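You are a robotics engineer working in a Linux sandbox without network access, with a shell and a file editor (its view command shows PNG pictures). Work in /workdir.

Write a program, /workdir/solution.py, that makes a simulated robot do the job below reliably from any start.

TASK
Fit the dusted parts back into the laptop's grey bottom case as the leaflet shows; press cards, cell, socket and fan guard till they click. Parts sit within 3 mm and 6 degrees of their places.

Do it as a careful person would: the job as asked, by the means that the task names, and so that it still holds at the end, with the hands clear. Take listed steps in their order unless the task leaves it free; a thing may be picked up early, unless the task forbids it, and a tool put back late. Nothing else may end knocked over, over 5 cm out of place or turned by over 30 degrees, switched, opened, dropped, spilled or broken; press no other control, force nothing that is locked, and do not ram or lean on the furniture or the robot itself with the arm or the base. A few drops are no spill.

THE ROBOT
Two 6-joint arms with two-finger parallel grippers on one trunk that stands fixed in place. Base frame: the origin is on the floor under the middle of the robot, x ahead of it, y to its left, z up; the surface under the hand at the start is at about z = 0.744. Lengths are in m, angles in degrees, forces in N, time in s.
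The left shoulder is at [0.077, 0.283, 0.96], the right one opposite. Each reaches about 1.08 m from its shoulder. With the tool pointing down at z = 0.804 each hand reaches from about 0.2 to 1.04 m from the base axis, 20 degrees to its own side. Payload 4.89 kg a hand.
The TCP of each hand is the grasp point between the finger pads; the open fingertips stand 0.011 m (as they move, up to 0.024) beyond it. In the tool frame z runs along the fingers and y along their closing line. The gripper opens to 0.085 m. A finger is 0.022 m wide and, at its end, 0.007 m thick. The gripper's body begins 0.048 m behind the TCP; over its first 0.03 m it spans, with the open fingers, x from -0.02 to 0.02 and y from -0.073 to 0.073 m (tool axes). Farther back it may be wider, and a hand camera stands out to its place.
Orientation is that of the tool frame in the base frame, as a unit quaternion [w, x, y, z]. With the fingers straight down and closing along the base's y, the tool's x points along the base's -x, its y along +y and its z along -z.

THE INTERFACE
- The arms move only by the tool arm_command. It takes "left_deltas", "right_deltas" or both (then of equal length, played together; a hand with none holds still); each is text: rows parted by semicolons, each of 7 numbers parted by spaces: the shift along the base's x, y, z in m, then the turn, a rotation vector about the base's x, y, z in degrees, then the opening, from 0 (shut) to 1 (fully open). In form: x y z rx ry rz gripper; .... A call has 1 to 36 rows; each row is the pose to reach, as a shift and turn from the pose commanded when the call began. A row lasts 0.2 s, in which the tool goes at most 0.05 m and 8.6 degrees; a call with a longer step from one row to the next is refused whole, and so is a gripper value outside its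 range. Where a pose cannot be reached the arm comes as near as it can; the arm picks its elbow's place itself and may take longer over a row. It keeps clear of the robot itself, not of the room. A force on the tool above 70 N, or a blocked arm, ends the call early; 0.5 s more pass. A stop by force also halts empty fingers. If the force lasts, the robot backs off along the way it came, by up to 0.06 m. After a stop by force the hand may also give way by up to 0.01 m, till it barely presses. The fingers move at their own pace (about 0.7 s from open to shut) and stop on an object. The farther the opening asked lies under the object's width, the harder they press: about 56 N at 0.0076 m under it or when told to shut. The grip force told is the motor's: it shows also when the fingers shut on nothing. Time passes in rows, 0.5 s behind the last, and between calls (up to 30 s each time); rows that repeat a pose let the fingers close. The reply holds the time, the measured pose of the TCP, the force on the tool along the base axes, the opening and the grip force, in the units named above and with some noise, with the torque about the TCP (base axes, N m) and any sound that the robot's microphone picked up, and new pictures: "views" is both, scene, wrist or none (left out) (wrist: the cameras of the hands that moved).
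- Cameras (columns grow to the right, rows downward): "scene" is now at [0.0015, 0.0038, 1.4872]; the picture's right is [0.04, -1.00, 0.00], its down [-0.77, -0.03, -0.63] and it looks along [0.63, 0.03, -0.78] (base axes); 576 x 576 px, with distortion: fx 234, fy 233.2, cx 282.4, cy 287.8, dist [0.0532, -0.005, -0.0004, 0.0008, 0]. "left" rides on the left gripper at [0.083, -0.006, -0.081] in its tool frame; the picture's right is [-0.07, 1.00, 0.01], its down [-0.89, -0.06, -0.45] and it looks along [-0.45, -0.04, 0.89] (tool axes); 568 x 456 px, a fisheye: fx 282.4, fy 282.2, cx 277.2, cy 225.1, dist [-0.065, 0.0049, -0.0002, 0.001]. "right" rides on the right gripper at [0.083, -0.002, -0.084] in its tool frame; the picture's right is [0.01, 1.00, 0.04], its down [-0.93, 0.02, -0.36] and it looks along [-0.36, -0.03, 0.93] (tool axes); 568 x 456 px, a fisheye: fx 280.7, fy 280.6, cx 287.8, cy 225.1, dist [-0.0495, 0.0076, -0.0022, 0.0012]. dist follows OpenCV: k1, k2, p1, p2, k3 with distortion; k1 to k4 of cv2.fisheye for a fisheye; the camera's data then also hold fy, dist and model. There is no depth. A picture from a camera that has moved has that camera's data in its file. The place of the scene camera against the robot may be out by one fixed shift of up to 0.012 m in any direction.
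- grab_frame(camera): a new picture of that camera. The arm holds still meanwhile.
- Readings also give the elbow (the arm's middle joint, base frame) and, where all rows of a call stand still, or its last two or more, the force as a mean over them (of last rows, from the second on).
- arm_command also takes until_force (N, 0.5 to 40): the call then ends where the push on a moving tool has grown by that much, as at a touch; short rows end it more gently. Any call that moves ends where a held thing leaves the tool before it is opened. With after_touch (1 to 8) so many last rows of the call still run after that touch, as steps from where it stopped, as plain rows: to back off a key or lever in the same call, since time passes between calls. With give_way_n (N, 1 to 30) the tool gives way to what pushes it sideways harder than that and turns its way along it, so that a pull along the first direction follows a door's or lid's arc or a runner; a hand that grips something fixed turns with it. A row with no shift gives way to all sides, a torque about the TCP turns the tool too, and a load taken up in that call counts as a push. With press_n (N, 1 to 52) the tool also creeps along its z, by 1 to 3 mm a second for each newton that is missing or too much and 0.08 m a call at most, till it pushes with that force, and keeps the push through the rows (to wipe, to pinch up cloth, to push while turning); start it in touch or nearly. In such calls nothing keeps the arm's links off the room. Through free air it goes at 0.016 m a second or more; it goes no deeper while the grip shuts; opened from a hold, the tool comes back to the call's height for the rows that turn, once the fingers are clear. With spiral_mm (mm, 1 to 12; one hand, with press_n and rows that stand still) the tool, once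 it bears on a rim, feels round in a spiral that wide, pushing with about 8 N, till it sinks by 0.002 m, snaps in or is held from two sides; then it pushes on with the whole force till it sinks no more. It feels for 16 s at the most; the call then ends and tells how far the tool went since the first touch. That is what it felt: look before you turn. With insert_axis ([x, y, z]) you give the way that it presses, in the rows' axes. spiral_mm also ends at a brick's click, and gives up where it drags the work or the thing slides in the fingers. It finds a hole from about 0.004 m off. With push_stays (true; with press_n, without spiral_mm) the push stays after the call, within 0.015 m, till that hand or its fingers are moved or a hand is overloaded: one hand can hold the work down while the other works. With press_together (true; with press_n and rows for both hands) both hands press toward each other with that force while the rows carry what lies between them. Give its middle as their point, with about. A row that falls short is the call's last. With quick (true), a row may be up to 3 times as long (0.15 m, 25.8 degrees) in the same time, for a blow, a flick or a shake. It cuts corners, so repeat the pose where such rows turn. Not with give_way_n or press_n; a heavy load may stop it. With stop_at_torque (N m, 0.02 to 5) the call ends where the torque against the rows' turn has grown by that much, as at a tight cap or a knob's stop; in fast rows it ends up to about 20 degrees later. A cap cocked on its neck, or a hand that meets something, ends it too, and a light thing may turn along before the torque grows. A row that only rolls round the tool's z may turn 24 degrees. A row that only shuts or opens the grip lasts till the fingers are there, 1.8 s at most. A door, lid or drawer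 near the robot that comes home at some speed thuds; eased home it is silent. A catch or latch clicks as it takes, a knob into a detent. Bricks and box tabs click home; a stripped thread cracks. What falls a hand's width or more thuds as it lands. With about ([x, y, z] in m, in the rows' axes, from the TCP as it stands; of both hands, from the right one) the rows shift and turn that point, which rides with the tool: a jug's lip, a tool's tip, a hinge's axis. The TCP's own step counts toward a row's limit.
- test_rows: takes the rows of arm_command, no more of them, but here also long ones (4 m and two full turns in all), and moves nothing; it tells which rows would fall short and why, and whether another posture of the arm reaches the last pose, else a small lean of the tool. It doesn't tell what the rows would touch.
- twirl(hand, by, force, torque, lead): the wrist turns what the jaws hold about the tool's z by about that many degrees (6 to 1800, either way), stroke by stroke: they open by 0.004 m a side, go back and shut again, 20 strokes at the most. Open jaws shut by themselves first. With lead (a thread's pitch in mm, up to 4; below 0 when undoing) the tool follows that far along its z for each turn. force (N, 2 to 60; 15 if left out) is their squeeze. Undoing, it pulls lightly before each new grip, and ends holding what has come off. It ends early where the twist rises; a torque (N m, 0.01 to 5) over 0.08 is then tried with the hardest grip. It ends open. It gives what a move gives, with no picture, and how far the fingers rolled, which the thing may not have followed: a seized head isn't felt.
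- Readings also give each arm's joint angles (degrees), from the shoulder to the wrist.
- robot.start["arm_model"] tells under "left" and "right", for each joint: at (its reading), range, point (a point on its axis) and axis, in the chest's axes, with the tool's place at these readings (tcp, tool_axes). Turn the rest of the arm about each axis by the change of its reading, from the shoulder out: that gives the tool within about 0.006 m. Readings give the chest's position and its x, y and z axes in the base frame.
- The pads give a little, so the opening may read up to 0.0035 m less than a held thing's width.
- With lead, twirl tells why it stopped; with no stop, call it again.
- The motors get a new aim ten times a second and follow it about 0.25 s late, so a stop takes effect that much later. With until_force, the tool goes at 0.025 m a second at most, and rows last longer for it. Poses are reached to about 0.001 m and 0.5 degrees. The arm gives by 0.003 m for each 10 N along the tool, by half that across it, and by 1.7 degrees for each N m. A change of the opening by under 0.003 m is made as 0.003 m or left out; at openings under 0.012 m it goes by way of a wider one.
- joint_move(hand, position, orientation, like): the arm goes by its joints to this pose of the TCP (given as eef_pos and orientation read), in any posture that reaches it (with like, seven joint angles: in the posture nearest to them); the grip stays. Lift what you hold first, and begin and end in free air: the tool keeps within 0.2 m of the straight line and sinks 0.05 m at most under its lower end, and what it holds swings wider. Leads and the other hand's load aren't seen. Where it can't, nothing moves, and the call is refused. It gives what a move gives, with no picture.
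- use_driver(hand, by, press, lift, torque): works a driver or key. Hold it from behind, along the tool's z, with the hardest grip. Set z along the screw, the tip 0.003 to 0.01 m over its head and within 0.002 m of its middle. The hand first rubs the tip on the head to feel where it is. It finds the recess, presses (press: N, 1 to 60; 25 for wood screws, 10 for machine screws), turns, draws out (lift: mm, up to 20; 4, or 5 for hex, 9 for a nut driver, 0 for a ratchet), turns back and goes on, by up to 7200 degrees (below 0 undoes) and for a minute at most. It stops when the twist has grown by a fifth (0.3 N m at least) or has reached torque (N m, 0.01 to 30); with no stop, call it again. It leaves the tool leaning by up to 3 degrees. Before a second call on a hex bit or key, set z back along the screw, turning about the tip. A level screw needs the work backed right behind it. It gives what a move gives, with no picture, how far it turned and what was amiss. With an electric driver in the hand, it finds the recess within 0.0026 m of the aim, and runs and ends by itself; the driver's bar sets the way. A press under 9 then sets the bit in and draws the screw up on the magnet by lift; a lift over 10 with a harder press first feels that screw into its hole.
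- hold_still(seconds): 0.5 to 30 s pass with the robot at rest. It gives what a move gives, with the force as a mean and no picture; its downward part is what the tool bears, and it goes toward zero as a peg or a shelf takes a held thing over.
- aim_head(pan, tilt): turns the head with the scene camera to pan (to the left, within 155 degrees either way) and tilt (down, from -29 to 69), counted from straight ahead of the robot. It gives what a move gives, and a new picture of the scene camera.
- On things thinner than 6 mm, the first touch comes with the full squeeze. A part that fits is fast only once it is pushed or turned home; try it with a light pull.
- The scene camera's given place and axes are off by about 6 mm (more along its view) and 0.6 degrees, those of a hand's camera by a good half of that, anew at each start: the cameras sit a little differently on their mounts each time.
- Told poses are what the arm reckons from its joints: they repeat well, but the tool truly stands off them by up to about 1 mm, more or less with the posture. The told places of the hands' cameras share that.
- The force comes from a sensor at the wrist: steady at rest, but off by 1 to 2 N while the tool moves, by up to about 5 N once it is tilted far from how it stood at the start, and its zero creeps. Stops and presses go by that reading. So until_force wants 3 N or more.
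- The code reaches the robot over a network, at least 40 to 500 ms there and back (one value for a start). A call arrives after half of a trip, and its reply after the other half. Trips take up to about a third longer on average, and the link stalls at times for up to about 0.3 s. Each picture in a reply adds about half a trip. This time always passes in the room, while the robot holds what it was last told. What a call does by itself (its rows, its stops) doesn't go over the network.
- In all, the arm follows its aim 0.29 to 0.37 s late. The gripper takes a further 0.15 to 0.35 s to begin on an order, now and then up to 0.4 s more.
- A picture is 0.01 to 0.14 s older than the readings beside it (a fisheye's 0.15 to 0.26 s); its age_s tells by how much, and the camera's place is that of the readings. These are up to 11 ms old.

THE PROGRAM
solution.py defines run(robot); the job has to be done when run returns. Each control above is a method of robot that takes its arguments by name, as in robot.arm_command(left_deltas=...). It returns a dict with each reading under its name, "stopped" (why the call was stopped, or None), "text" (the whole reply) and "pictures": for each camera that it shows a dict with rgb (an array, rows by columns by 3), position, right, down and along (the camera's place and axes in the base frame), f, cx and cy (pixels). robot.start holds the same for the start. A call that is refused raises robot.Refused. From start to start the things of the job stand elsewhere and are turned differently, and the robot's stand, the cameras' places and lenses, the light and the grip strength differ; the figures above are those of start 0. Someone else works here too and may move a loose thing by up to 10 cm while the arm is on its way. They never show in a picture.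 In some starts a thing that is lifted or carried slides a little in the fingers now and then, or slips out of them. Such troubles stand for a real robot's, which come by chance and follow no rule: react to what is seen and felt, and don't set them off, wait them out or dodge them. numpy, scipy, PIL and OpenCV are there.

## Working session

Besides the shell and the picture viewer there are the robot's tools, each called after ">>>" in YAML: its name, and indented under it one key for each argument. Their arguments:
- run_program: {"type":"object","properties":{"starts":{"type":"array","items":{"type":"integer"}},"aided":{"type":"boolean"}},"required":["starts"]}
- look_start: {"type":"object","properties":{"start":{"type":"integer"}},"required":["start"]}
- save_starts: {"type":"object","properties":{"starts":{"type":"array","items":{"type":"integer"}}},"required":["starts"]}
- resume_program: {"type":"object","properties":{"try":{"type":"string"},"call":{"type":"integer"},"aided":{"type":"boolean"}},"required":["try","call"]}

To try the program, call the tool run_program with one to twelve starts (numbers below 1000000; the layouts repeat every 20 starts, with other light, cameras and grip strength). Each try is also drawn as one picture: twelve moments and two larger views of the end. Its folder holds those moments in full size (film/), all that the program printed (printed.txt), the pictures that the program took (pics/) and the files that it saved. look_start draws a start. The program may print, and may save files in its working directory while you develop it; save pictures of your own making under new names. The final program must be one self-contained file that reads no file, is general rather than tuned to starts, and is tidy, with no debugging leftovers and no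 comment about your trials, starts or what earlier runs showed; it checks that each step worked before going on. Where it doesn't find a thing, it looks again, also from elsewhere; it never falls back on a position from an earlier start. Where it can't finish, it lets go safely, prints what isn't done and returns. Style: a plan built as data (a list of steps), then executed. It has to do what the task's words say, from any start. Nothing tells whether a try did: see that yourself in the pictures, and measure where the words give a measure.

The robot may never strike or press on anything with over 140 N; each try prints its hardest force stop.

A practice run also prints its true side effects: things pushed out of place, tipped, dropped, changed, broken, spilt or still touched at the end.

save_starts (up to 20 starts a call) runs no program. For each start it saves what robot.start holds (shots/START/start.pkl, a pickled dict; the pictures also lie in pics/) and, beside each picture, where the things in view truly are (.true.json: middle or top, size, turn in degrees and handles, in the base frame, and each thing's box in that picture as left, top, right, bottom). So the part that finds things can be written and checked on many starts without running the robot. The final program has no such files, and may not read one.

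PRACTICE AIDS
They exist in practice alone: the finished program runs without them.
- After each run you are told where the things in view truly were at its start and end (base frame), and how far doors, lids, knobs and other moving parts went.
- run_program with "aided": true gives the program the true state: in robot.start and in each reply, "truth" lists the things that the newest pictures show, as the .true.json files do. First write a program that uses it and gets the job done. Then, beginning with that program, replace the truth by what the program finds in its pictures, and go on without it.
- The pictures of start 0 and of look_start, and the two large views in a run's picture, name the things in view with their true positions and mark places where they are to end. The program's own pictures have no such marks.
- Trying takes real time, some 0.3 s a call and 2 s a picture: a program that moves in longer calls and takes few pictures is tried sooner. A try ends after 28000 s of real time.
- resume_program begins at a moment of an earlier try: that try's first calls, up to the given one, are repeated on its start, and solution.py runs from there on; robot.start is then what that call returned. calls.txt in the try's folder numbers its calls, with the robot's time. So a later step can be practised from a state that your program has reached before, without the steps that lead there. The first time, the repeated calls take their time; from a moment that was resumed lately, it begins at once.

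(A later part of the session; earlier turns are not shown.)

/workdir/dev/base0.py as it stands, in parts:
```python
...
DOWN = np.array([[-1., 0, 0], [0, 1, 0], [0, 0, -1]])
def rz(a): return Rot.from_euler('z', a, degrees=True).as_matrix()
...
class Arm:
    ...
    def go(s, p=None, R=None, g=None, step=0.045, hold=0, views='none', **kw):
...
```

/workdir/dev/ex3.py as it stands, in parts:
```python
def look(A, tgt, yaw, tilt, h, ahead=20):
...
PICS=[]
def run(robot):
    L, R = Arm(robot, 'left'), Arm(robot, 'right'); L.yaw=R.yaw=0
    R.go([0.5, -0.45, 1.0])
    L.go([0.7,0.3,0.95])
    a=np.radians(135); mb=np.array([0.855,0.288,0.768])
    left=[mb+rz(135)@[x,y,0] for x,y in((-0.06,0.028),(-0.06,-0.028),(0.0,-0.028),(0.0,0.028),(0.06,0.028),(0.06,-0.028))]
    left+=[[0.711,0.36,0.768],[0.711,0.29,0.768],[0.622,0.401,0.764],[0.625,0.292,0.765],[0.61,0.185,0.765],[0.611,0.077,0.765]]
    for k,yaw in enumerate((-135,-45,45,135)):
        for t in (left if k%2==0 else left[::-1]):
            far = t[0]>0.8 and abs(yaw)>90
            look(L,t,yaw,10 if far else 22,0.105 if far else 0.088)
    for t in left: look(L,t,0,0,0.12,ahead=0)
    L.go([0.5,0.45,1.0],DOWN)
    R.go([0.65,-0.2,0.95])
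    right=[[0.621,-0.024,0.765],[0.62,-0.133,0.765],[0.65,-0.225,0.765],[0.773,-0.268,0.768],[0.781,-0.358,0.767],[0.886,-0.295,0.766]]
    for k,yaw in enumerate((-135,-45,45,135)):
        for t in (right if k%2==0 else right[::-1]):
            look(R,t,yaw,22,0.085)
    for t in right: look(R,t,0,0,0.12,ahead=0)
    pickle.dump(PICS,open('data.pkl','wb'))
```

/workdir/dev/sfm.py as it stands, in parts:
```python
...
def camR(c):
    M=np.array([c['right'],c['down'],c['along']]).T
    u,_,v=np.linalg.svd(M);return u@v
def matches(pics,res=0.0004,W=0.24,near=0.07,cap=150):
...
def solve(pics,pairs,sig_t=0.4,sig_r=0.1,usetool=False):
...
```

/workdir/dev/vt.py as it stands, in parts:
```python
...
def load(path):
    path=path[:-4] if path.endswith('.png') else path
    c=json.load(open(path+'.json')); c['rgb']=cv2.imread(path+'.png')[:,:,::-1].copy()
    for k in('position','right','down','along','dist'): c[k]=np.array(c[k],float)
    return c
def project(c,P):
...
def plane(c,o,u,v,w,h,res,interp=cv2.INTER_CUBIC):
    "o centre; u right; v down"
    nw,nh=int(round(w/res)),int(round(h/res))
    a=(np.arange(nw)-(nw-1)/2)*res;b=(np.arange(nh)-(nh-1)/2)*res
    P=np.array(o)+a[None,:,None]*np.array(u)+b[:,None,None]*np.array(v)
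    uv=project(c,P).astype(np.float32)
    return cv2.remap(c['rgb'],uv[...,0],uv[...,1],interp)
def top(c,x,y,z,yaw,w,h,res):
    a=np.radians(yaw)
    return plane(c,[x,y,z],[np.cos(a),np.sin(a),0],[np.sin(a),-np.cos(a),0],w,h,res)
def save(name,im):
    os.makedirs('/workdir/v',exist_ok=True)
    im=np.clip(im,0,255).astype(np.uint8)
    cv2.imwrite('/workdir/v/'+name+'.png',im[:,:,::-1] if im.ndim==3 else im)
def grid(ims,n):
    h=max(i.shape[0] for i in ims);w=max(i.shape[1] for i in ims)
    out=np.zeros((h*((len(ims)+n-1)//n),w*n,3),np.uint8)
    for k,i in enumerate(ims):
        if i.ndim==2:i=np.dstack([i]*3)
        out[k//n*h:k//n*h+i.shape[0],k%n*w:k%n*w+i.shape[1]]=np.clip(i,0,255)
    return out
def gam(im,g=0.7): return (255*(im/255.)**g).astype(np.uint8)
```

```bash
cd /workdir/dev && cat > sfm3.py <<'E'
from sfm import *
xm,X,pts,H0,z=pickle.load(open('map7.pkl','rb'))
P=pickle.load(open('../runs/008_start7/data.pkl','rb'))
res=0.0003;W=0.22;t=P[0]['tgt'].copy()
def hp(p,z):
    g=cv2.cvtColor(top(p,t[0],t[1],z,0,W,W,res),cv2.COLOR_RGB2GRAY).astype(np.float32)
    g=cv2.GaussianBlur(g,(0,0),1.0); g=g-cv2.GaussianBlur(g,(0,0),6); g=g/np.sqrt(cv2.GaussianBlur(g*g,(0,0),10)+9)
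    return np.clip(128+35*g,0,255).astype(np.uint8)
n0=(H0.shape[0]-1)/2
def w3(q): return np.c_[t[0]+(q[:,0]-n0)*res,t[1]-(q[:,1]-n0)*res,np.full(len(q),z)]
for p in P:
    R0=camR(p);T=p['position']+R0@xm[:3]/1000;R=R0@Rot.from_rotvec(xm[3:],degrees=True).as_matrix()
    def cam(e):
        r=Rot.from_rotvec(e[3:],degrees=True).as_matrix()@R
        return dict(p,position=T+e[:3]/1000,right=r[:,0],down=r[:,1],along=r[:,2])
    c=cam(np.zeros(6));h=hp(c,z)
    q,st,err=cv2.calcOpticalFlowPyrLK(H0,h,pts,None,winSize=(19,19),maxLevel=1)
    uv=project(c,w3(q[:,0]));ok=(uv[:,1]>8)&(uv[:,1]<255)
    s=least_squares(lambda e:np.r_[(project(cam(e),X)-uv)[ok].ravel()/0.1,e[3:]/0.05],np.zeros(6),loss='soft_l1')
    at=s.x[:3]+np.cross(np.radians(s.x[3:]),p['p']-T)*1000
    print('%-18s'%p['yaw'],'tcp err',at,s.x[3:],'told-cmd',(p['position']-p['cp']-P[0]['position']+P[0]['cp'])*1000,Rot.from_matrix(R0@camR(P[0]).T).as_rotvec(degrees=True),p['age_s'])
E
python3 sfm3.py
```

```text
0                  tcp err [ 0.02  0.07 -0.22] [-0.    0.02 -0.04] told-cmd [0. 0. 0.] [0. 0. 0.] 0.256
(5, 0, 0)          tcp err [-0.69  0.24 -0.42] [ 0.03 -0.02 -0.03] told-cmd [-0.4 -0.2  0.1] [-0.02  0.04  0.  ] 0.238
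  later            tcp err [ 0.04  0.08 -0.03] [-0.    0.03 -0.04] told-cmd [-0.5 -0.1  0.1] [-0.02  0.    0.01] 0.231
(10, 0, 0)         tcp err [ 0.08  0.16 -0.04] [ 0.03 -0.04 -0.04] told-cmd [-0.1  0.5  0.5] [-0.    0.02  0.01] 0.245
  later            tcp err [-0.14  0.18 -0.28] [ 0.02  0.01 -0.04] told-cmd [-0.1  0.5  0.5] [-0.    0.01  0.01] 0.238
(15, 0, 0)         tcp err [-1.08  0.09 -0.62] [-0.03  0.03 -0.03] told-cmd [0.2 0.6 0.5] [0.01 0.03 0.01] 0.252
  later            tcp err [-0.16 -0.09 -0.4 ] [-0.03  0.   -0.05] told-cmd [0.  0.6 0.6] [ 0.01 -0.01  0.01] 0.245
(20, 0, 0)         tcp err [-0.79  0.19  0.03] [-0.02  0.02 -0.03] told-cmd [-0.1  0.3  0.4] [-0.    0.02 -0.01] 0.226
  later            tcp err [-0.17  0.12 -0.31] [-0.02  0.02 -0.04] told-cmd [-0.2  0.3  0.4] [-0.   -0.01 -0.01] 0.252
(25, 0, 0)         tcp err [-1.02  0.46 -0.43] [-0.02  0.06 -0.05] told-cmd [-0.1 -0.1  0.1] [-0.01  0.02  0.01] 0.243
  later            tcp err [ 0.17  0.23 -0.21] [-0.    0.01 -0.07] told-cmd [-0.3  0.   0.4] [-0.01 -0.    0.02] 0.236
(30, 0, 0)         tcp err [-0.43  0.3   0.18] [-0.01  0.1  -0.04] told-cmd [-0.7 -0.1 -0.2] [ 0.    0.03 -0.01] 0.251
  later            tcp err [ 0.11  0.16 -0.25] [ 0.    0.   -0.04] told-cmd [-0.3 -0.1  0.3] [ 0.01  0.   -0.01] 0.253
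(60, 0, 0)         tcp err [-0.96  0.4  -2.06] [ 0.02  0.24 -0.02] told-cmd [-0.1  0.4  0.6] [-0.01  0.08 -0.  ] 0.235
  later            tcp err [-0.02  0.04 -0.24] [-0.02  0.04 -0.06] told-cmd [-0.4  0.4 -0.1] [0.01 0.   0.  ] 0.228
(30, 0, 0)         tcp err [ 0.87 -0.9   0.22] [-0.04 -0.05 -0.09] told-cmd [-0.8  0.8  0. ] [-0.   -0.09  0.  ] 0.252
  later            tcp err [-0.14 -0.01 -0.1 ] [ 0.01  0.01 -0.05] told-cmd [-0.7  0.3  0. ] [ 0.   -0.    0.02] 0.245
(25, 0, 0)         tcp err [-0.   -0.09 -0.35] [ 0.    0.01 -0.06] told-cmd [-0.3  0.4  0. ] [ 0.01 -0.04 -0.  ] 0.226
  later            tcp err [ 0.    0.09 -0.2 ] [-0.03  0.02 -0.05] told-cmd [-0.2  0.4 -0.1] [ 0.01 -0.01 -0.01] 0.242
(20, 0, 0)         tcp err [ 0.29 -0.09 -0.08] [-0.    0.02 -0.05] told-cmd [-0.7  0.6  0.2] [-0.01 -0.02  0.  ] 0.256
  later            tcp err [ 0.02  0.08 -0.42] [-0.01  0.   -0.05] told-cmd [-0.6  0.6  0. ] [-0.01  0.01 -0.  ] 0.249
(15, 0, 0)         tcp err [ 0.11  0.02 -0.23] [-0.02 -0.   -0.06] told-cmd [ 0.2 -0.3 -0.3] [ 0.01 -0.02  0.  ] 0.23
  later            tcp err [-0.02 -0.03 -0.19] [ 0.01 -0.01 -0.06] told-cmd [ 0.2 -0.2 -0.3] [0.   0.01 0.01] 0.256
(10, 0, 0)         tcp err [-0.14 -0.03  0.05] [-0.04 -0.02 -0.07] told-cmd [ 0.  -0.1 -0.3] [ 0.01 -0.02  0.01] 0.238
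  later            tcp err [ 0.02  0.1  -0.18] [-0.02  0.04 -0.04] told-cmd [ 0.  -0.1 -0.5] [0.01 0.   0.01] 0.23
(5, 0, 0)          tcp err [-0.07 -0.13 -0.47] [-0.    0.02 -0.02] told-cmd [-0.4  0.2  0.3] [-0.01  0.01 -0.02] 0.245
  later            tcp err [-0.05  0.03 -0.08] [ 0.02  0.02 -0.01] told-cmd [-0.3  0.2  0.3] [-0.01  0.02 -0.02] 0.238
(0, 0, 0)          tcp err [0.31 0.05 0.19] [-0.03 -0.03 -0.03] told-cmd [0.1 0.2 0.2] [ 0.   -0.04 -0.01] 0.242
  later            tcp err [ 0.02  0.12 -0.15] [-0.02  0.01 -0.02] told-cmd [0.1 0.2 0.1] [ 0.01  0.01 -0.02] 0.235
(0, 10, 0)         tcp err [ 0.23 -0.32 -0.23] [-0.01 -0.01 -0.01] told-cmd [-0.9  0.2  0.1] [-0.02 -0.02 -0.03] 0.249
  later            tcp err [ 0.04 -0.09 -0.32] [-0.02  0.01 -0.  ] told-cmd [-0.8 -0.1  0.1] [ 0.01 -0.01 -0.03] 0.252
(0, 20, 0)         tcp err [ 0.06 -0.3  -0.2 ] [-0.    0.04 -0.01] told-cmd [-0.3  0.5 -0.1] [-0.03  0.   -0.01] 0.233
  later            tcp err [-0.04 -0.24 -0.03] [ 0.02  0.03 -0.01] told-cmd [-0.3  0.3 -0.2] [-0.    0.01 -0.01] 0.226
(0, 10, 0)         tcp err [-0.22  0.07 -0.22] [ 0.01  0.01 -0.02] told-cmd [-0.6  0.4  0.1] [ 0.03  0.   -0.01] 0.231
  later            tcp err [-0.15  0.01 -0.4 ] [ 0.03  0.02 -0.01] told-cmd [-0.6  0.7  0.2] [ 0.   -0.   -0.01] 0.223
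(0, 0, 0)          tcp err [-0.05  0.04 -0.02] [ 0.03 -0.03 -0.03] told-cmd [-0.1  0.2 -0.1] [0.01 0.02 0.  ] 0.238
  later            tcp err [-0.04  0.18 -0.14] [-0.02 -0.02 -0.03] told-cmd [-0.1  0.4  0. ] [-0.01 -0.   -0.  ] 0.231
(0, 0, 10)         tcp err [ 0.03 -0.25  0.13] [-0.02 -0.11 -0.03] told-cmd [-0.2  0.8  0.5] [-0.01 -0.   -0.  ] 0.245
  later            tcp err [ 0.02 -0.22 -0.22] [-0.01  0.01 -0.04] told-cmd [-0.2  0.8  0.3] [-0.01  0.02  0.  ] 0.238
(0, 0, 20)         tcp err [-0.03 -0.15  0.16] [ 0.04 -0.05 -0.05] told-cmd [-0.4  0.6 -0.6] [-0.02  0.01  0.02] 0.252
  later            tcp err [-0.06 -0.05 -0.02] [ 0.02 -0.02 -0.05] told-cmd [-0.3  0.6 -0.6] [-0.02  0.    0.02] 0.245
(0, 0, 40)         tcp err [ 0.21 -0.05  0.67] [ 0.04 -0.13 -0.04] told-cmd [-0.7  0.5  0. ] [-0.    0.    0.01] 0.226
  later            tcp err [0.07 0.06 0.04] [ 0.06 -0.02 -0.02] told-cmd [-0.6  0.5 -0.1] [-0.    0.01  0.  ] 0.252
(0, 0, 20)         tcp err [-0.15  0.37 -0.96] [-0.    0.12 -0.01] told-cmd [-0.3  0.4  0.1] [-0.02  0.01 -0.02] 0.234
  later            tcp err [ 0.09  0.14 -0.09] [ 0.02  0.04 -0.01] told-cmd [-0.4  0.4  0.1] [-0.01 -0.   -0.02] 0.226
(0, 0, 10)         tcp err [-0.06  0.11 -0.27] [-0.02  0.05 -0.01] told-cmd [-0.1  0.5 -0.2] [-0.01 -0.   -0.01] 0.241
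  later            tcp err [-0.13  0.03 -0.12] [-0.    0.01 -0.01] told-cmd [-0.1  0.5 -0.2] [-0.01 -0.01 -0.01] 0.234
(0, 0, 0)          tcp err [-0.06  0.22 -0.63] [-0.    0.03 -0.01] told-cmd [-0.2  0.3  0.3] [-0.01  0.01  0.  ] 0.248
  later            tcp err [-0.07 -0.01 -0.12] [ 0.01 -0.04 -0.03] told-cmd [-0.2  0.4  0. ] [-0.01  0.01 -0.  ] 0.241
(0.3, 0, 0)        tcp err [-0.08  0.01 -0.12] [ 0.   -0.03 -0.03] told-cmd [-0.5  0.4  0. ] [-0.01  0.    0.  ] 0.232
  later            tcp err [-0.08 -0.   -0.13] [ 0.01 -0.04 -0.03] told-cmd [-0.5  0.4  0. ] [-0.01  0.    0.  ] 0.225
(0.6, 0, 0)        tcp err [-0.08 -0.02 -0.13] [ 0.02 -0.04 -0.03] told-cmd [-0.8  0.4  0. ] [-0.01  0.01  0.  ] 0.239
  later            tcp err [-0.09  0.   -0.13] [ 0.01 -0.04 -0.03] told-cmd [-0.8  0.4  0. ] [-0.01  0.01  0.  ] 0.232
(0.9, 0, 0)        tcp err [-0.13  0.11  0.07] [-0.02  0.01 -0.01] told-cmd [ 0.   0.3 -0.2] [-0.    0.01 -0.02] 0.237
  later            tcp err [-0.15  0.11 -0.06] [-0.01  0.01 -0.01] told-cmd [ 0.   0.3 -0.1] [-0.   -0.   -0.02] 0.229
(0.9, 0.3, 0)      tcp err [-0.15  0.1  -0.09] [-0.01  0.01 -0.01] told-cmd [ 0.   0.  -0.1] [-0.   -0.   -0.02] 0.244
  later            tcp err [-0.13  0.11 -0.07] [-0.01  0.03 -0.02] told-cmd [ 0.   0.  -0.1] [-0.   -0.   -0.02] 0.237
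(0.9, 0.6, 0)      tcp err [-0.15  0.09 -0.07] [-0.01  0.01 -0.  ] told-cmd [ 0.  -0.3 -0.1] [-0.   -0.   -0.02] 0.251
  later            tcp err [-0.15  0.1  -0.08] [-0.    0.02 -0.01] told-cmd [ 0.  -0.3 -0.1] [-0.   -0.   -0.02] 0.244
(0.9, 0.9, 0)      tcp err [-0.06 -0.06 -0.27] [-0.02  0.03 -0.02] told-cmd [0.  0.5 0. ] [ 0.01  0.01 -0.  ] 0.235
  later            tcp err [-0.05 -0.03 -0.21] [-0.04  0.04 -0.02] told-cmd [0.  0.5 0. ] [ 0.02  0.   -0.  ] 0.251
(0.9, 0.9, -0.3)   tcp err [-0.05 -0.05 -0.22] [-0.04  0.05 -0.02] told-cmd [0.  0.5 0.3] [ 0.02  0.01 -0.  ] 0.232
  later            tcp err [-0.09 -0.03 -0.17] [-0.04  0.02 -0.02] told-cmd [0.  0.5 0.3] [ 0.02  0.   -0.  ] 0.225
(0.9, 0.9, -0.6)   tcp err [-0.07 -0.04 -0.19] [-0.04  0.02 -0.02] told-cmd [0.  0.5 0.6] [ 0.02  0.   -0.  ] 0.25
  later            tcp err [-0.04 -0.03 -0.2 ] [-0.04  0.06 -0.02] told-cmd [0.  0.5 0.6] [ 0.02  0.   -0.  ] 0.242
(0.6, 0.6, -0.6)   tcp err [-0.04 -0.03 -0.21] [-0.04  0.06 -0.02] told-cmd [0.3 0.8 0.6] [ 0.02  0.   -0.  ] 0.224
  later            tcp err [-0.07 -0.02 -0.2 ] [-0.05  0.03 -0.03] told-cmd [0.3 0.8 0.6] [ 0.02  0.   -0.  ] 0.25
(0.3, 0.3, -0.6)   tcp err [ 0.   -0.17 -0.36] [ 0.01  0.   -0.03] told-cmd [-0.6  0.2 -0.3] [ 0.   -0.01 -0.  ] 0.231
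  later            tcp err [ 0.02 -0.15 -0.28] [-0.   -0.01 -0.04] told-cmd [-0.6  0.2 -0.3] [-0.   -0.01  0.  ] 0.224
(0, 0, 0)          tcp err [-0.06 -0.1  -0.16] [ 0.01 -0.01 -0.02] told-cmd [-0.2  0.4  0.1] [ 0.01 -0.01  0.  ] 0.238
  later            tcp err [-0.05 -0.09 -0.16] [-0.   -0.03 -0.02] told-cmd [-0.2  0.4  0. ] [ 0.01 -0.    0.  ] 0.254
```

```bash
cd /workdir/dev && python3 - <<'E'
s=open('ex3.py').read()
s=s.replace('hold=1','hold=4')
s=s[:s.index('def run')]+'''def run(robot):
    L, R = Arm(robot, 'left'), Arm(robot, 'right'); L.yaw=R.yaw=0
    R.go([0.5, -0.45, 1.0])
    L.go([0.7,0.3,0.95])
    mb=np.array([0.855,0.288,0.768])
    left=[mb+rz(135)@[x,y,0] for x,y in((-0.06,0.028),(-0.06,-0.028),(0.0,-0.028),(0.0,0.028),(0.06,0.028),(0.06,-0.028))]
    left+=[[0.711,0.36,0.768],[0.711,0.29,0.768],[0.622,0.401,0.764],[0.625,0.292,0.765],[0.61,0.185,0.765],[0.611,0.077,0.765],[0.62,-0.133,0.765],[0.65,-0.225,0.765]]
    left+=[[x,y,0.757] for x,y in((0.73,-0.1),(0.73,0.0),(0.73,0.12),(0.85,0.12))]
    for k,yaw in enumerate((-135,-45,45,135)):
        for t in (left if k%2==0 else left[::-1]):
            far = t[0]>0.8 and abs(yaw)>90
            look(L,t,yaw,10 if far else 18,0.105 if far else 0.092, ahead=25)
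    L.go([0.5,0.45,1.0],DOWN)
    R.go([0.65,-0.2,0.95])
    right=[[0.621,-0.024,0.765],[0.62,-0.133,0.765],[0.65,-0.225,0.765],[0.773,-0.268,0.768],[0.781,-0.358,0.767],[0.886,-0.34,0.766],[0.886,-0.25,0.766],[0.85,-0.11,0.757],[0.85,0.0,0.757],[0.75,-0.1,0.757]]
    for k,yaw in enumerate((-135,-45,45,135)):
        for t in (right if k%2==0 else right[::-1]):
            far = t[0]>0.8 and abs(yaw)>90
            look(R,t,yaw,10 if far else 18,0.105 if far else 0.092, ahead=25)
    pickle.dump(PICS,open('data.pkl','wb'))
'''
open('ex6.py','w').write(s)
E
cat base0.py ex6.py > ../solution.py
```

```text
(no output)
```

>>> run_program:
  starts: [4]
  aided: true

```text
start 4: the program ran to its end; ended at 284 s after 228 calls; force stops 0; side effects: none; picture: runs/009_start4/film.png
truly, at the start (base frame, m): dusted mainboard middle [0.855, 0.288, 0.773], turned 135.0 degrees; laptop processor middle [0.607, 0.157, 0.764], turned 91.0 degrees; copper heat pipe middle [0.711, 0.331, 0.761], turned -88.0 degrees; laptop fan middle [0.622, 0.401, 0.759], turned -163.0 degrees; laptop battery middle [0.886, -0.295, 0.76], turned 88.0 degrees; laptop disk middle [0.773, -0.268, 0.767], turned 96.0 degrees; laptop speaker middle [0.668, -0.192, 0.759], turned 91.0 degrees; laptop speaker middle [0.63, -0.342, 0.759], turned -85.0 degrees; port board middle [0.781, -0.358, 0.767], turned 100.0 degrees; steel fan guard middle [0.625, 0.292, 0.763], turned -81.0 degrees; laptop memory card middle [0.611, 0.077, 0.763], turned 101.0 degrees; laptop memory card middle [0.621, -0.024, 0.763], turned 88.0 degrees; wireless card middle [0.62, -0.102, 0.763], turned -107.0 degrees; flash card middle [0.619, -0.165, 0.763], turned 90.0 degrees; clock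 cell middle [0.61, 0.215, 0.763], turned -108.0 degrees; charging socket middle [0.634, -0.248, 0.76], turned 134.0 degrees
truly, at the end (base frame, m): dusted mainboard middle [0.855, 0.288, 0.773], turned 135.0 degrees; laptop processor middle [0.607, 0.157, 0.764], turned 91.0 degrees; copper heat pipe middle [0.711, 0.331, 0.761], turned -88.0 degrees; laptop fan middle [0.674, 0.4, 0.759], turned -163.0 degrees; laptop battery middle [0.886, -0.295, 0.76], turned 88.0 degrees; laptop disk middle [0.773, -0.268, 0.767], turned 96.0 degrees; laptop speaker middle [0.668, -0.192, 0.759], turned 91.0 degrees; laptop speaker middle [0.63, -0.342, 0.759], turned -85.0 degrees; port board middle [0.781, -0.358, 0.767], turned 100.0 degrees; steel fan guard middle [0.625, 0.292, 0.763], turned -81.0 degrees; laptop memory card middle [0.611, 0.077, 0.763], turned 101.0 degrees; laptop memory card middle [0.621, -0.024, 0.763], turned 88.0 degrees; wireless card middle [0.62, -0.102, 0.763], turned -107.0 degrees; flash card middle [0.619, -0.165, 0.763], turned 90.0 degrees; clock cell middle [0.61, 0.215, 0.763], turned -108.0 degrees; charging socket middle [0.634, -0.248, 0.76], turned 134.0 degrees
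```

```bash
cd /workdir/dev && cat > c4.py <<'E'
from sfm import *
A=pickle.load(open('../runs/009_start4/data.pkl','rb'));out=[]
for side in('left','right'):
    P=[p for p in A if p['side']==side]
    pairs=matches(P,res=0.00035,W=0.22,near=0.13,cap=60);print(len(pairs))
    x,o=solve(P,pairs,0.12,0.02); out+=o
    print(x[6:].reshape(-1,6).std(0))
pickle.dump(out,open('cal4.pkl','wb'))
E
time python3 c4.py
```

```text
3992
mount [ 3.18 -1.84 -0.41 -0.38  0.29 -0.37] med 0.17927460660428426
mount [ 3.2  -2.   -0.21 -0.36  0.29 -0.38] med 0.10340214469537416
[0.07 0.06 0.05 0.   0.   0.  ]
2056
mount [-1.71  5.03 -2.    0.24  0.18 -0.01] med 0.13572363680252736
mount [-1.64  5.19 -2.21  0.23  0.16 -0.  ] med 0.06416956891413644
[0.06 0.06 0.05 0.   0.   0.  ]
real	0m22.446s
user	0m30.754s
sys	0m1.664s
```

```bash
cd /workdir/dev && python3 -c "import matplotlib; print(matplotlib.__version__)"; cat > mv.py <<'E'
from vt import *
import pickle
from base0 import rz,rx,ry
def views(P,o,maxd=0.17):
    out=[]
    for p in P:
        uv=project(p,o);d=np.linalg.norm(p['position']-o)
        if 15<uv[1]<255 and 50<uv[0]<520 and d<maxd: out.append((d,p))
    return [p for d,p in sorted(out,key=lambda a:a[0])]
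def sweep(P,o,yaw,w,h,res,zs,win=1.5):
    "o origin; sizes in mm"
    o=np.array(o,float);best=None
    m=np.zeros(P[0]['rgb'].shape[:2],np.float32); cv2.circle(m,(284,226),275,1,-1);m[262:]=0;m[:2]=0
    Q=[dict(p,rgb=np.dstack([p['rgb'].astype(np.float32),m])) for p in P]
    C=[];cols=[]
    for z in zs:
        V=np.array([top(p,o[0],o[1],o[2]+z/1000,yaw,w/1000,h/1000,res/1000) for p in Q])
        nh,nw=V.shape[1:3]
        X=o+((np.arange(nw)-(nw-1)/2)[None,:,None]*rz(yaw)[:,0]-(np.arange(nh)-(nh-1)/2)[:,None,None]*rz(yaw)[:,1])*res/1000
        W=np.array([(v[...,3]>0.99)*np.exp(-(np.linalg.norm(X-p['position'],axis=2)/0.12)**4) for v,p in zip(V,P)],np.float32)+1e-9;W/=W.sum(0)
        G=np.log(np.clip(V[...,:3],0,255)+15);G=np.array([g-cv2.GaussianBlur(g,(0,0),2.0/res) for g in G])
        mu=(G*W[...,None]).sum(0);c=(np.abs(G-mu).sum(3)*W).sum(0)
        C.append(cv2.GaussianBlur(c,(0,0),win*0.4/res));cols.append((V[...,:3]*W[...,None]).sum(0).clip(0,255).astype(np.uint8))
    k=np.argmin(C,0);cols=np.array(cols)
    return np.array(zs)[k],np.take_along_axis(cols,k[None,...,None],0)[0]
def ticks(im,res,c=(0,0),step=5,up=1,lines=False):
    im=cv2.resize(np.ascontiguousarray(im),None,fx=up,fy=up,interpolation=cv2.INTER_CUBIC);res=res/up;h,w=im.shape[:2]
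    xs=[x for x in range(-400,400,step) if abs(x-c[0])<w*res/2];ys=[y for y in range(-400,400,step) if abs(y-c[1])<h*res/2]
    for x in xs:
        u=int(round((x-c[0])/res+(w-1)/2))
        if x%(2*step)==0:cv2.putText(im,str(x),(u-8,h-4),0,0.38,(255,255,0),1,cv2.LINE_AA)
        for y in ys:
            v=int(round(-(y-c[1])/res+(h-1)/2));r=2 if x%(2*step)==0 and y%(2*step)==0 else 1
            cv2.line(im,(u-r,v),(u+r,v),(255,0,255),1);cv2.line(im,(u,v-r),(u,v+r),(255,0,255),1)
    for y in ys:
        if y%(2*step)==0:cv2.putText(im,str(y),(1,int(round(-(y-c[1])/res+(h-1)/2))+4),0,0.38,(255,255,0),1,cv2.LINE_AA)
    return im
def hcol(Z,lo,hi):
    im=cv2.applyColorMap(np.clip((Z-lo)/(hi-lo)*255,0,255).astype(np.uint8),cv2.COLORMAP_TURBO)[:,:,::-1].copy();return im
def bar(lo,hi,w):
    b=hcol(np.tile(np.linspace(lo,hi,w),(22,1)),lo,hi)
    for z in range(int(np.ceil(lo)),int(hi)+1): 
        u=int((z-lo)/(hi-lo)*(w-1));cv2.line(b,(u,0),(u,5),(255,255,255),1);cv2.putText(b,str(z),(u-4,18),0,0.4,(255,255,255),1,cv2.LINE_AA)
    return b
E
cat > m1.py <<'E'
from mv import *
P=[p for p in pickle.load(open('cal4.pkl','rb')) if p['side']=='left']
o=np.array([0.855,0.288,0.766])
Q=[p for p in P if np.linalg.norm(p['tgt']-o)<0.08]
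Z,C=sweep(Q,o,135,200,120,0.25,np.arange(-1,17,0.5))
save('a',ticks(gam(C),0.25,up=2.3));z=ticks(hcol(Z,0,16),0.25,up=1.5);save('b',np.vstack([z,bar(0,16,z.shape[1])]))
E
time python3 m1.py
```

```text
Traceback (most recent call last):
  File "<string>", line 1, in <module>
    import matplotlib; print(matplotlib.__version__)
    ^^^^^^^^^^^^^^^^^
ModuleNotFoundError: No module named 'matplotlib'

real	1m3.045s
user	0m53.964s
sys	0m12.787s
```

View /workdir/v/a.png

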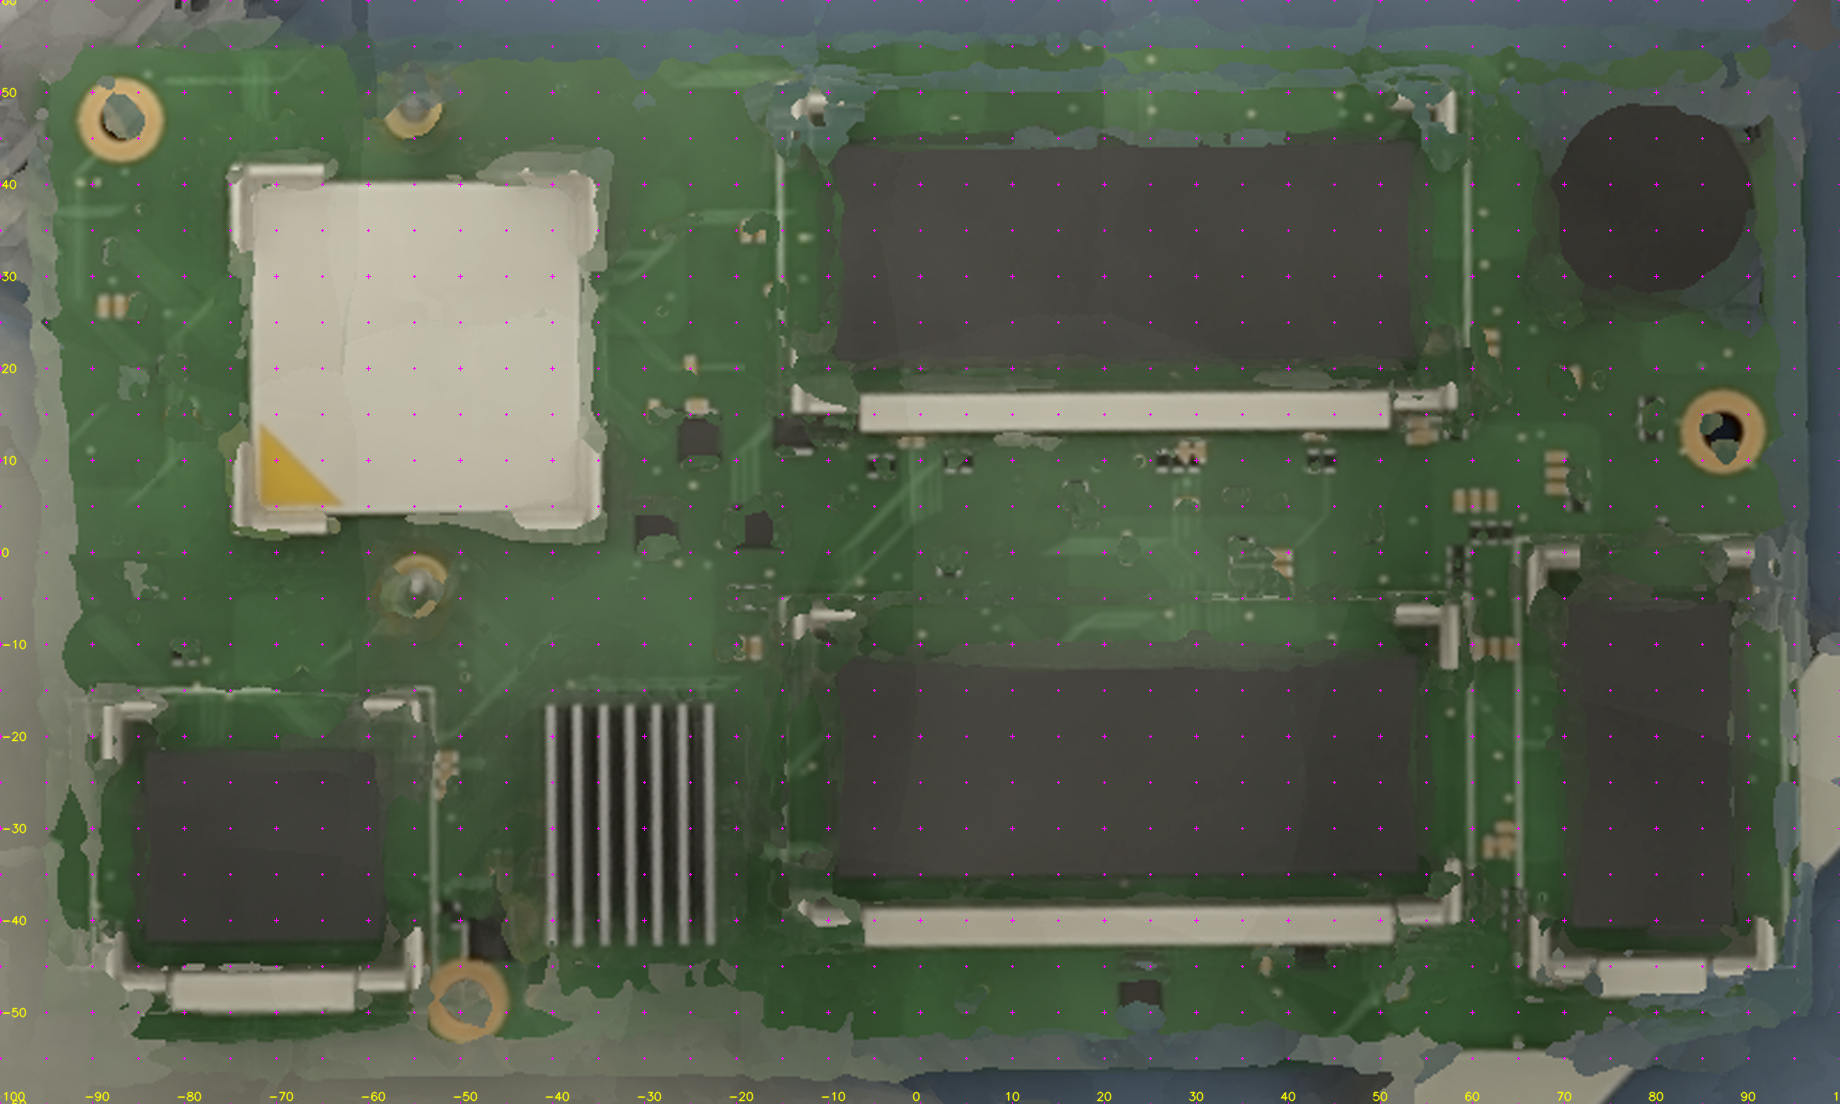

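View /workdir/v/b.png

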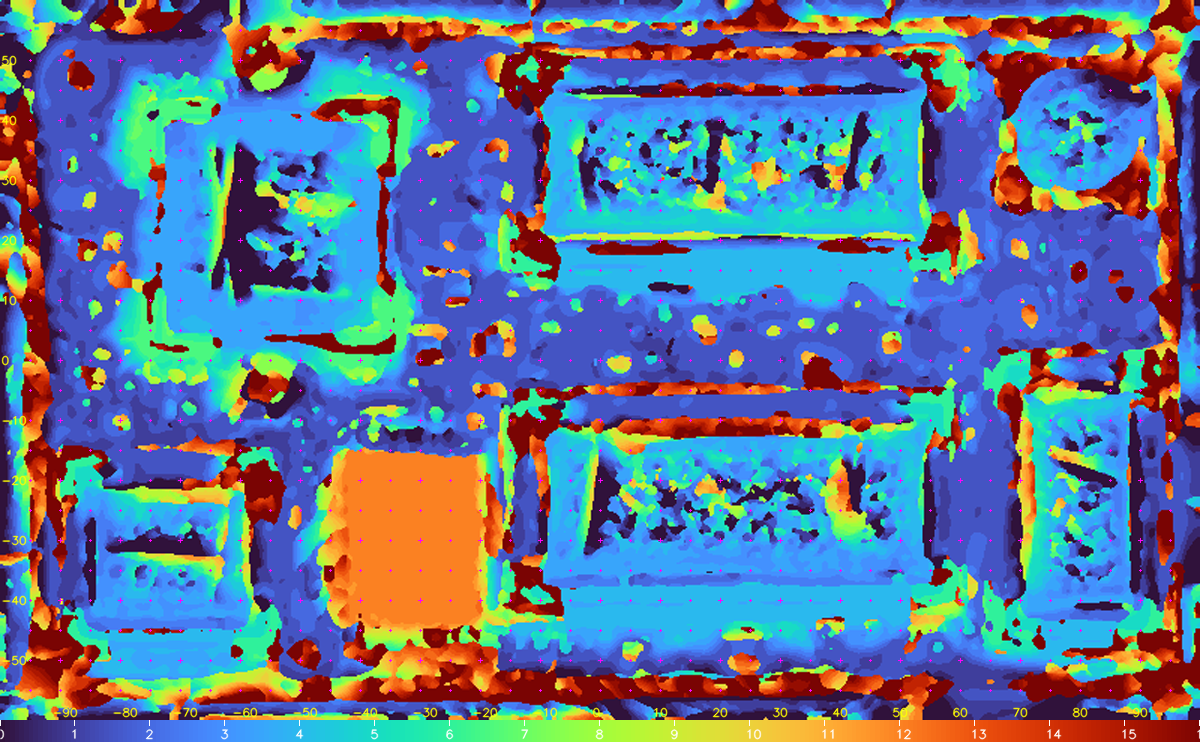

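```bash
cd /workdir/dev && cat >> mv.py <<'E'
def zoom(p,o,size,n=400):
    d=o-p['position'];d/=np.linalg.norm(d);u=np.cross(d,[0,0,1]);u/=np.linalg.norm(u);v=np.cross(d,u)
    return gam(plane(p,o,u,v,size/1000,size/1000*.8,size/1000/n,cv2.INTER_LANCZOS4))
def quad(P,o,size,n=400,k=4):
    o=np.array(o);vs=views(P,o,0.2);out=[];az=[]
    for p in vs:
        d=o-p['position'];a=np.degrees(np.arctan2(d[1],d[0]))
        if all(abs((a-b+180)%360-180)>55 for b in az): az.append(a);out.append(zoom(p,o,size,n))
    return (out+[out[0]*0]*4)[:k]
E
python3 -c "
from mv import *
P=pickle.load(open('cal4.pkl','rb'))
o=np.array([0.855,0.288,0.766]);ims=[]
for q,s in(((-55,22,5),75),((-71,-31,4),50),((80,38,4),45)): ims+=quad(P,o+rz(135)@q/1000,s,470)
save('a',grid(ims,4))
ims=[]
for q,s in(((0.711,0.29,0.763),90),((0.73,0.36,0.763),90),((0.625,0.292,0.763),90),((0.622,0.401,0.763),90)): ims+=quad(P,q,s,420)
save('b',grid(ims,4))
"
```

```text
(no output)
```

View /workdir/v/a.png

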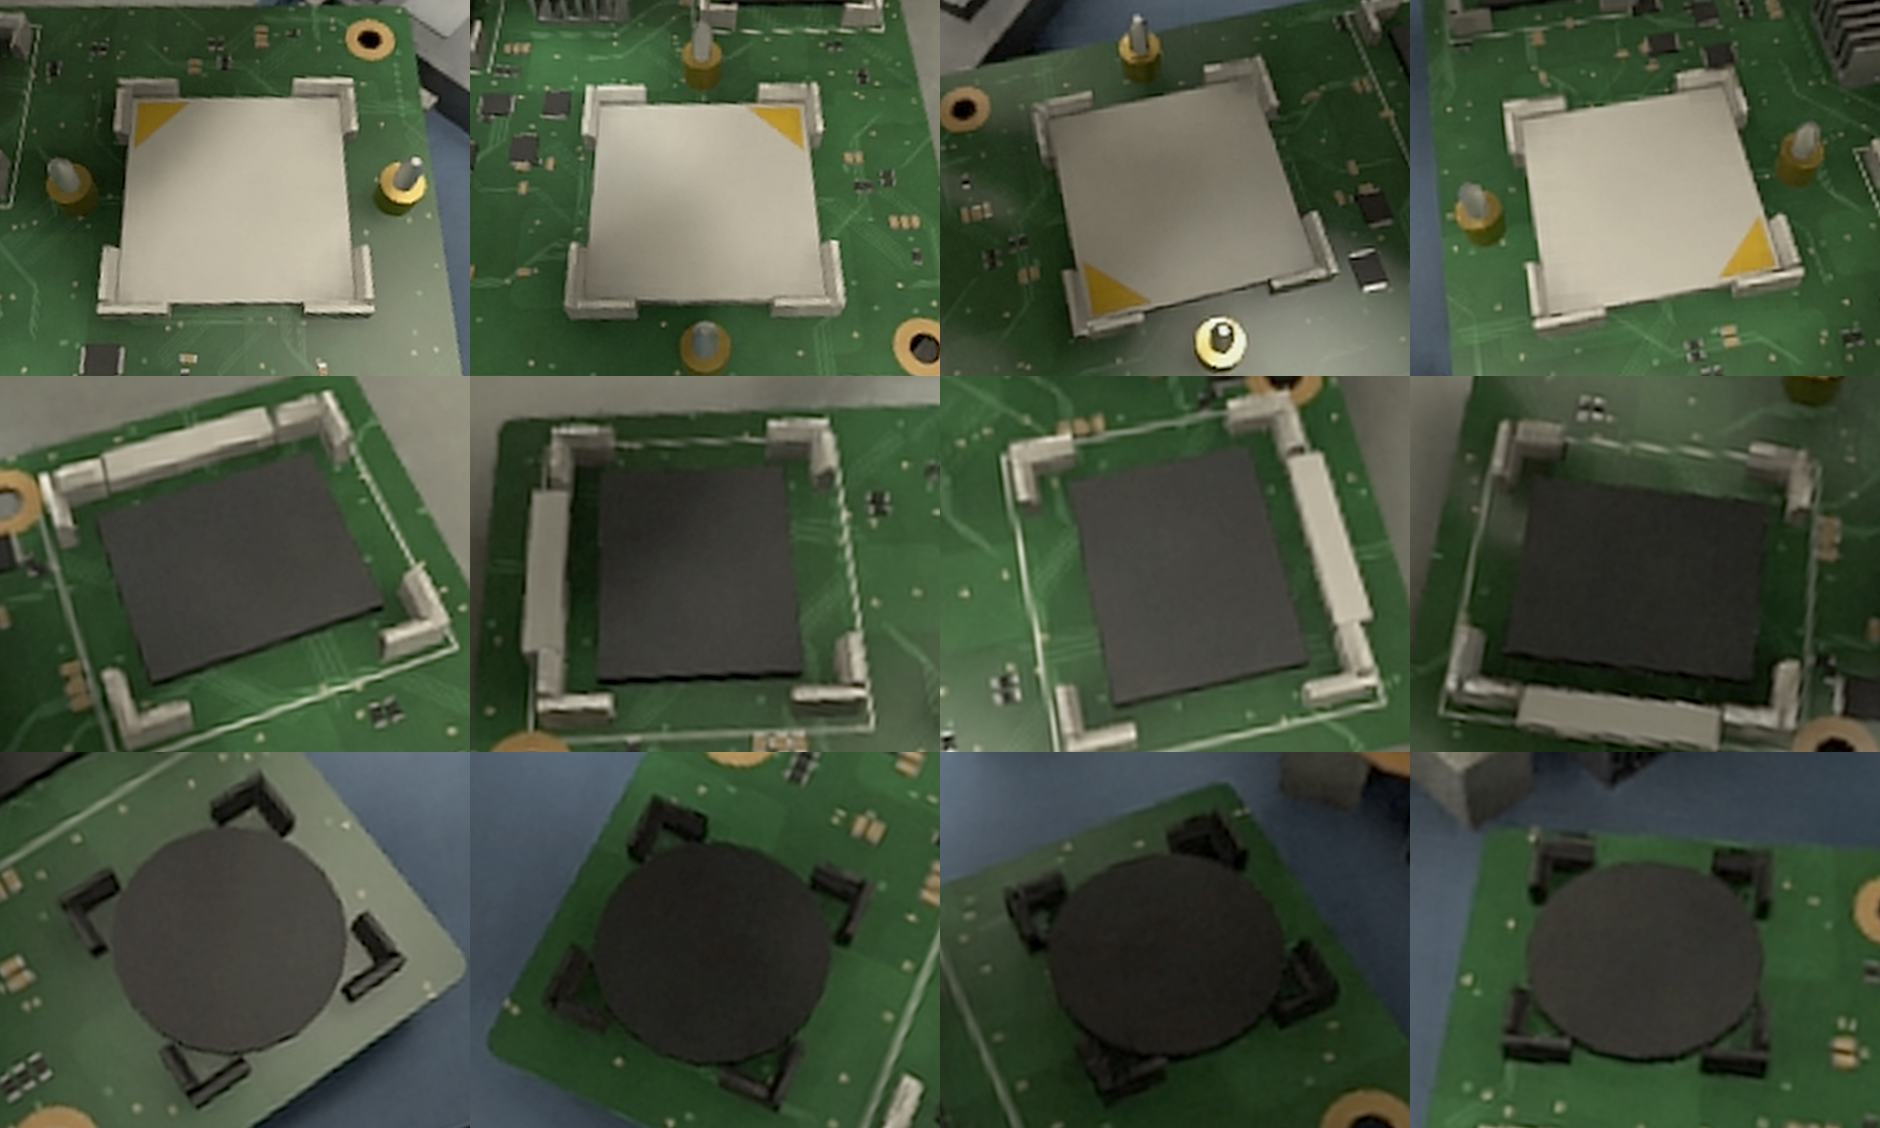

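View /workdir/v/b.png

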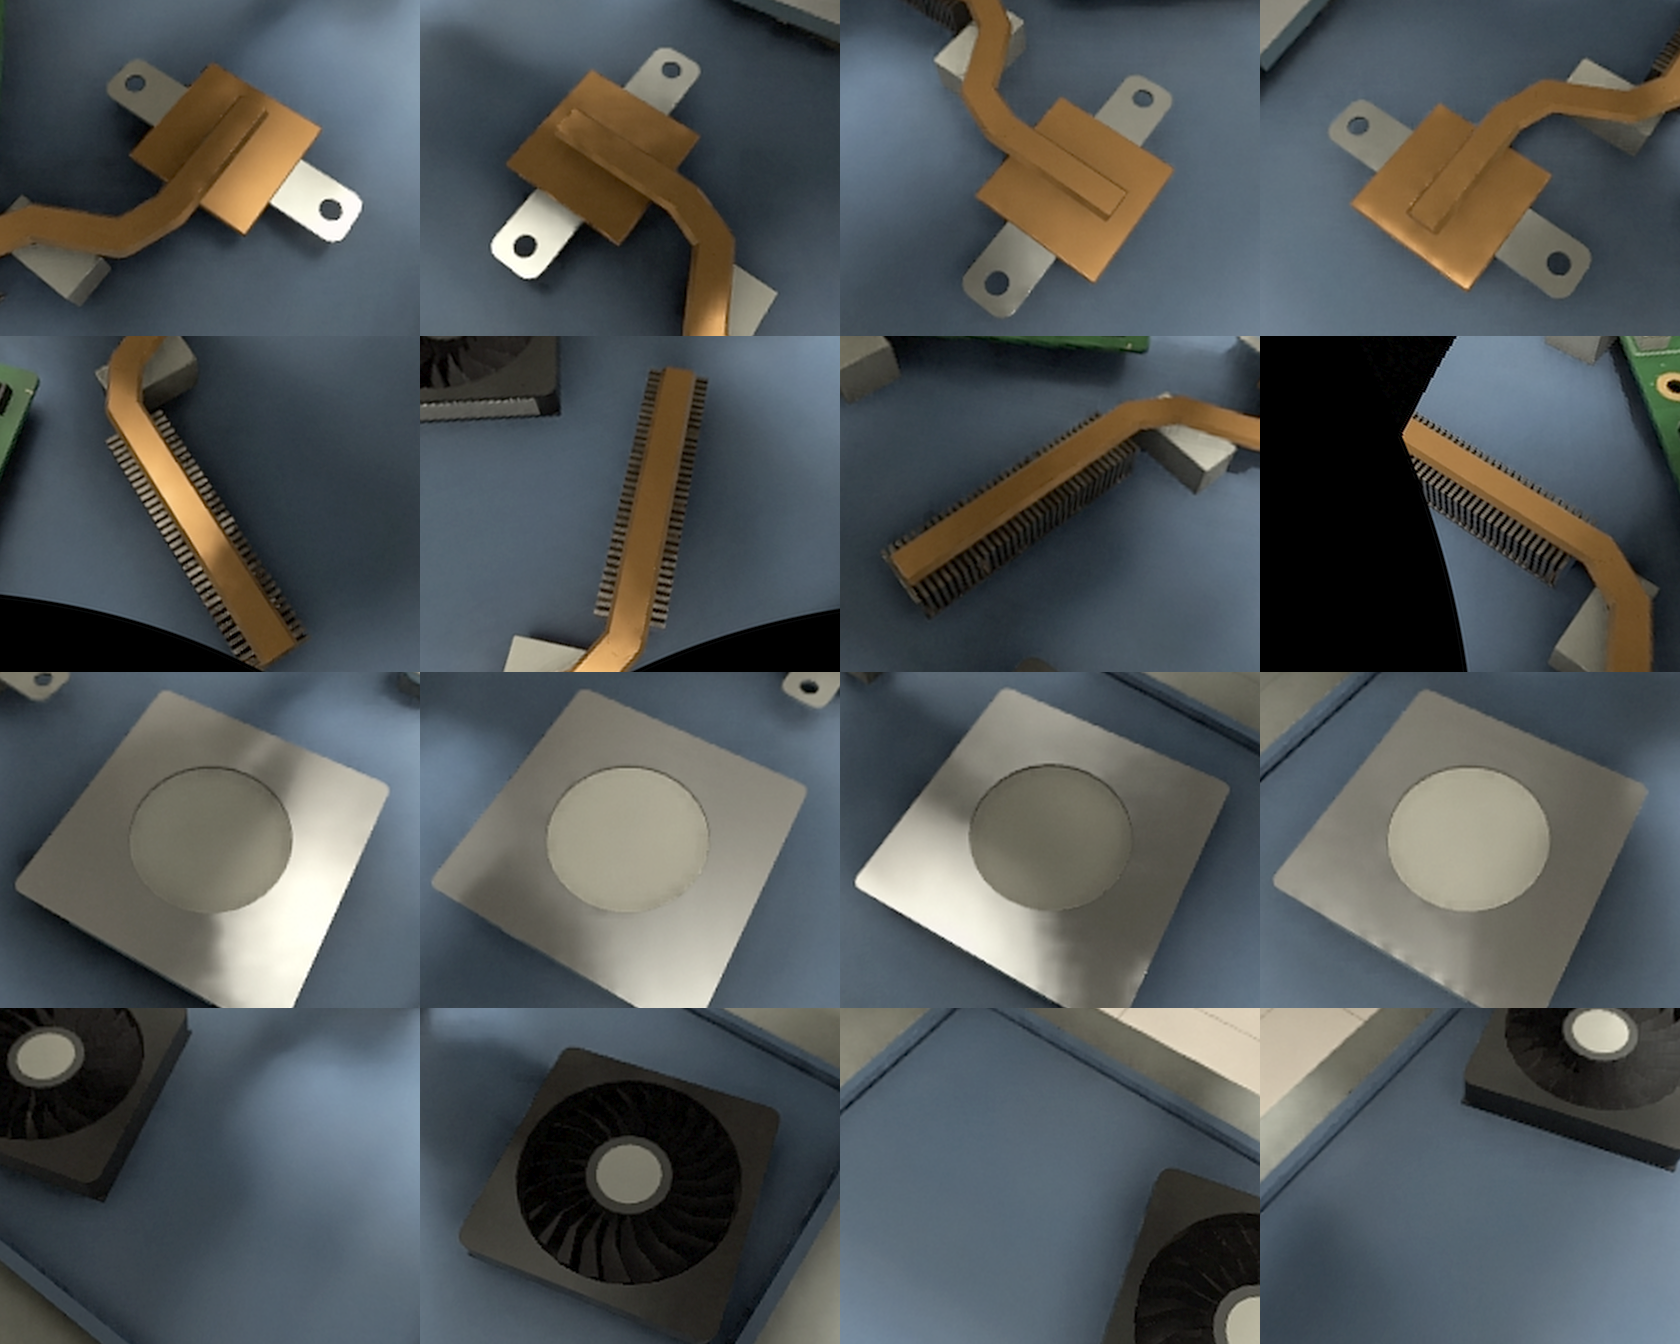

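```bash
cd /workdir/dev && python3 -c "
from mv import *
P=pickle.load(open('cal4.pkl','rb'))
ims=[]
for q,s in(((0.674,0.4,0.76),90),((0.607,0.157,0.764),60),((0.61,0.215,0.764),40),((0.611,0.077,0.764),80),((0.62,-0.102,0.764),50)): ims+=quad(P,q,s,380)
save('a',grid(ims,4))
ims=[]
for q,s in(((0.619,-0.165,0.763),60),((0.634,-0.248,0.76),40),((0.668,-0.192,0.76),70),((0.781,-0.358,0.765),80),((0.773,-0.268,0.765),130)): ims+=quad(P,q,s,380)
save('b',grid(ims,4))
"
```

```text
(no output)
```

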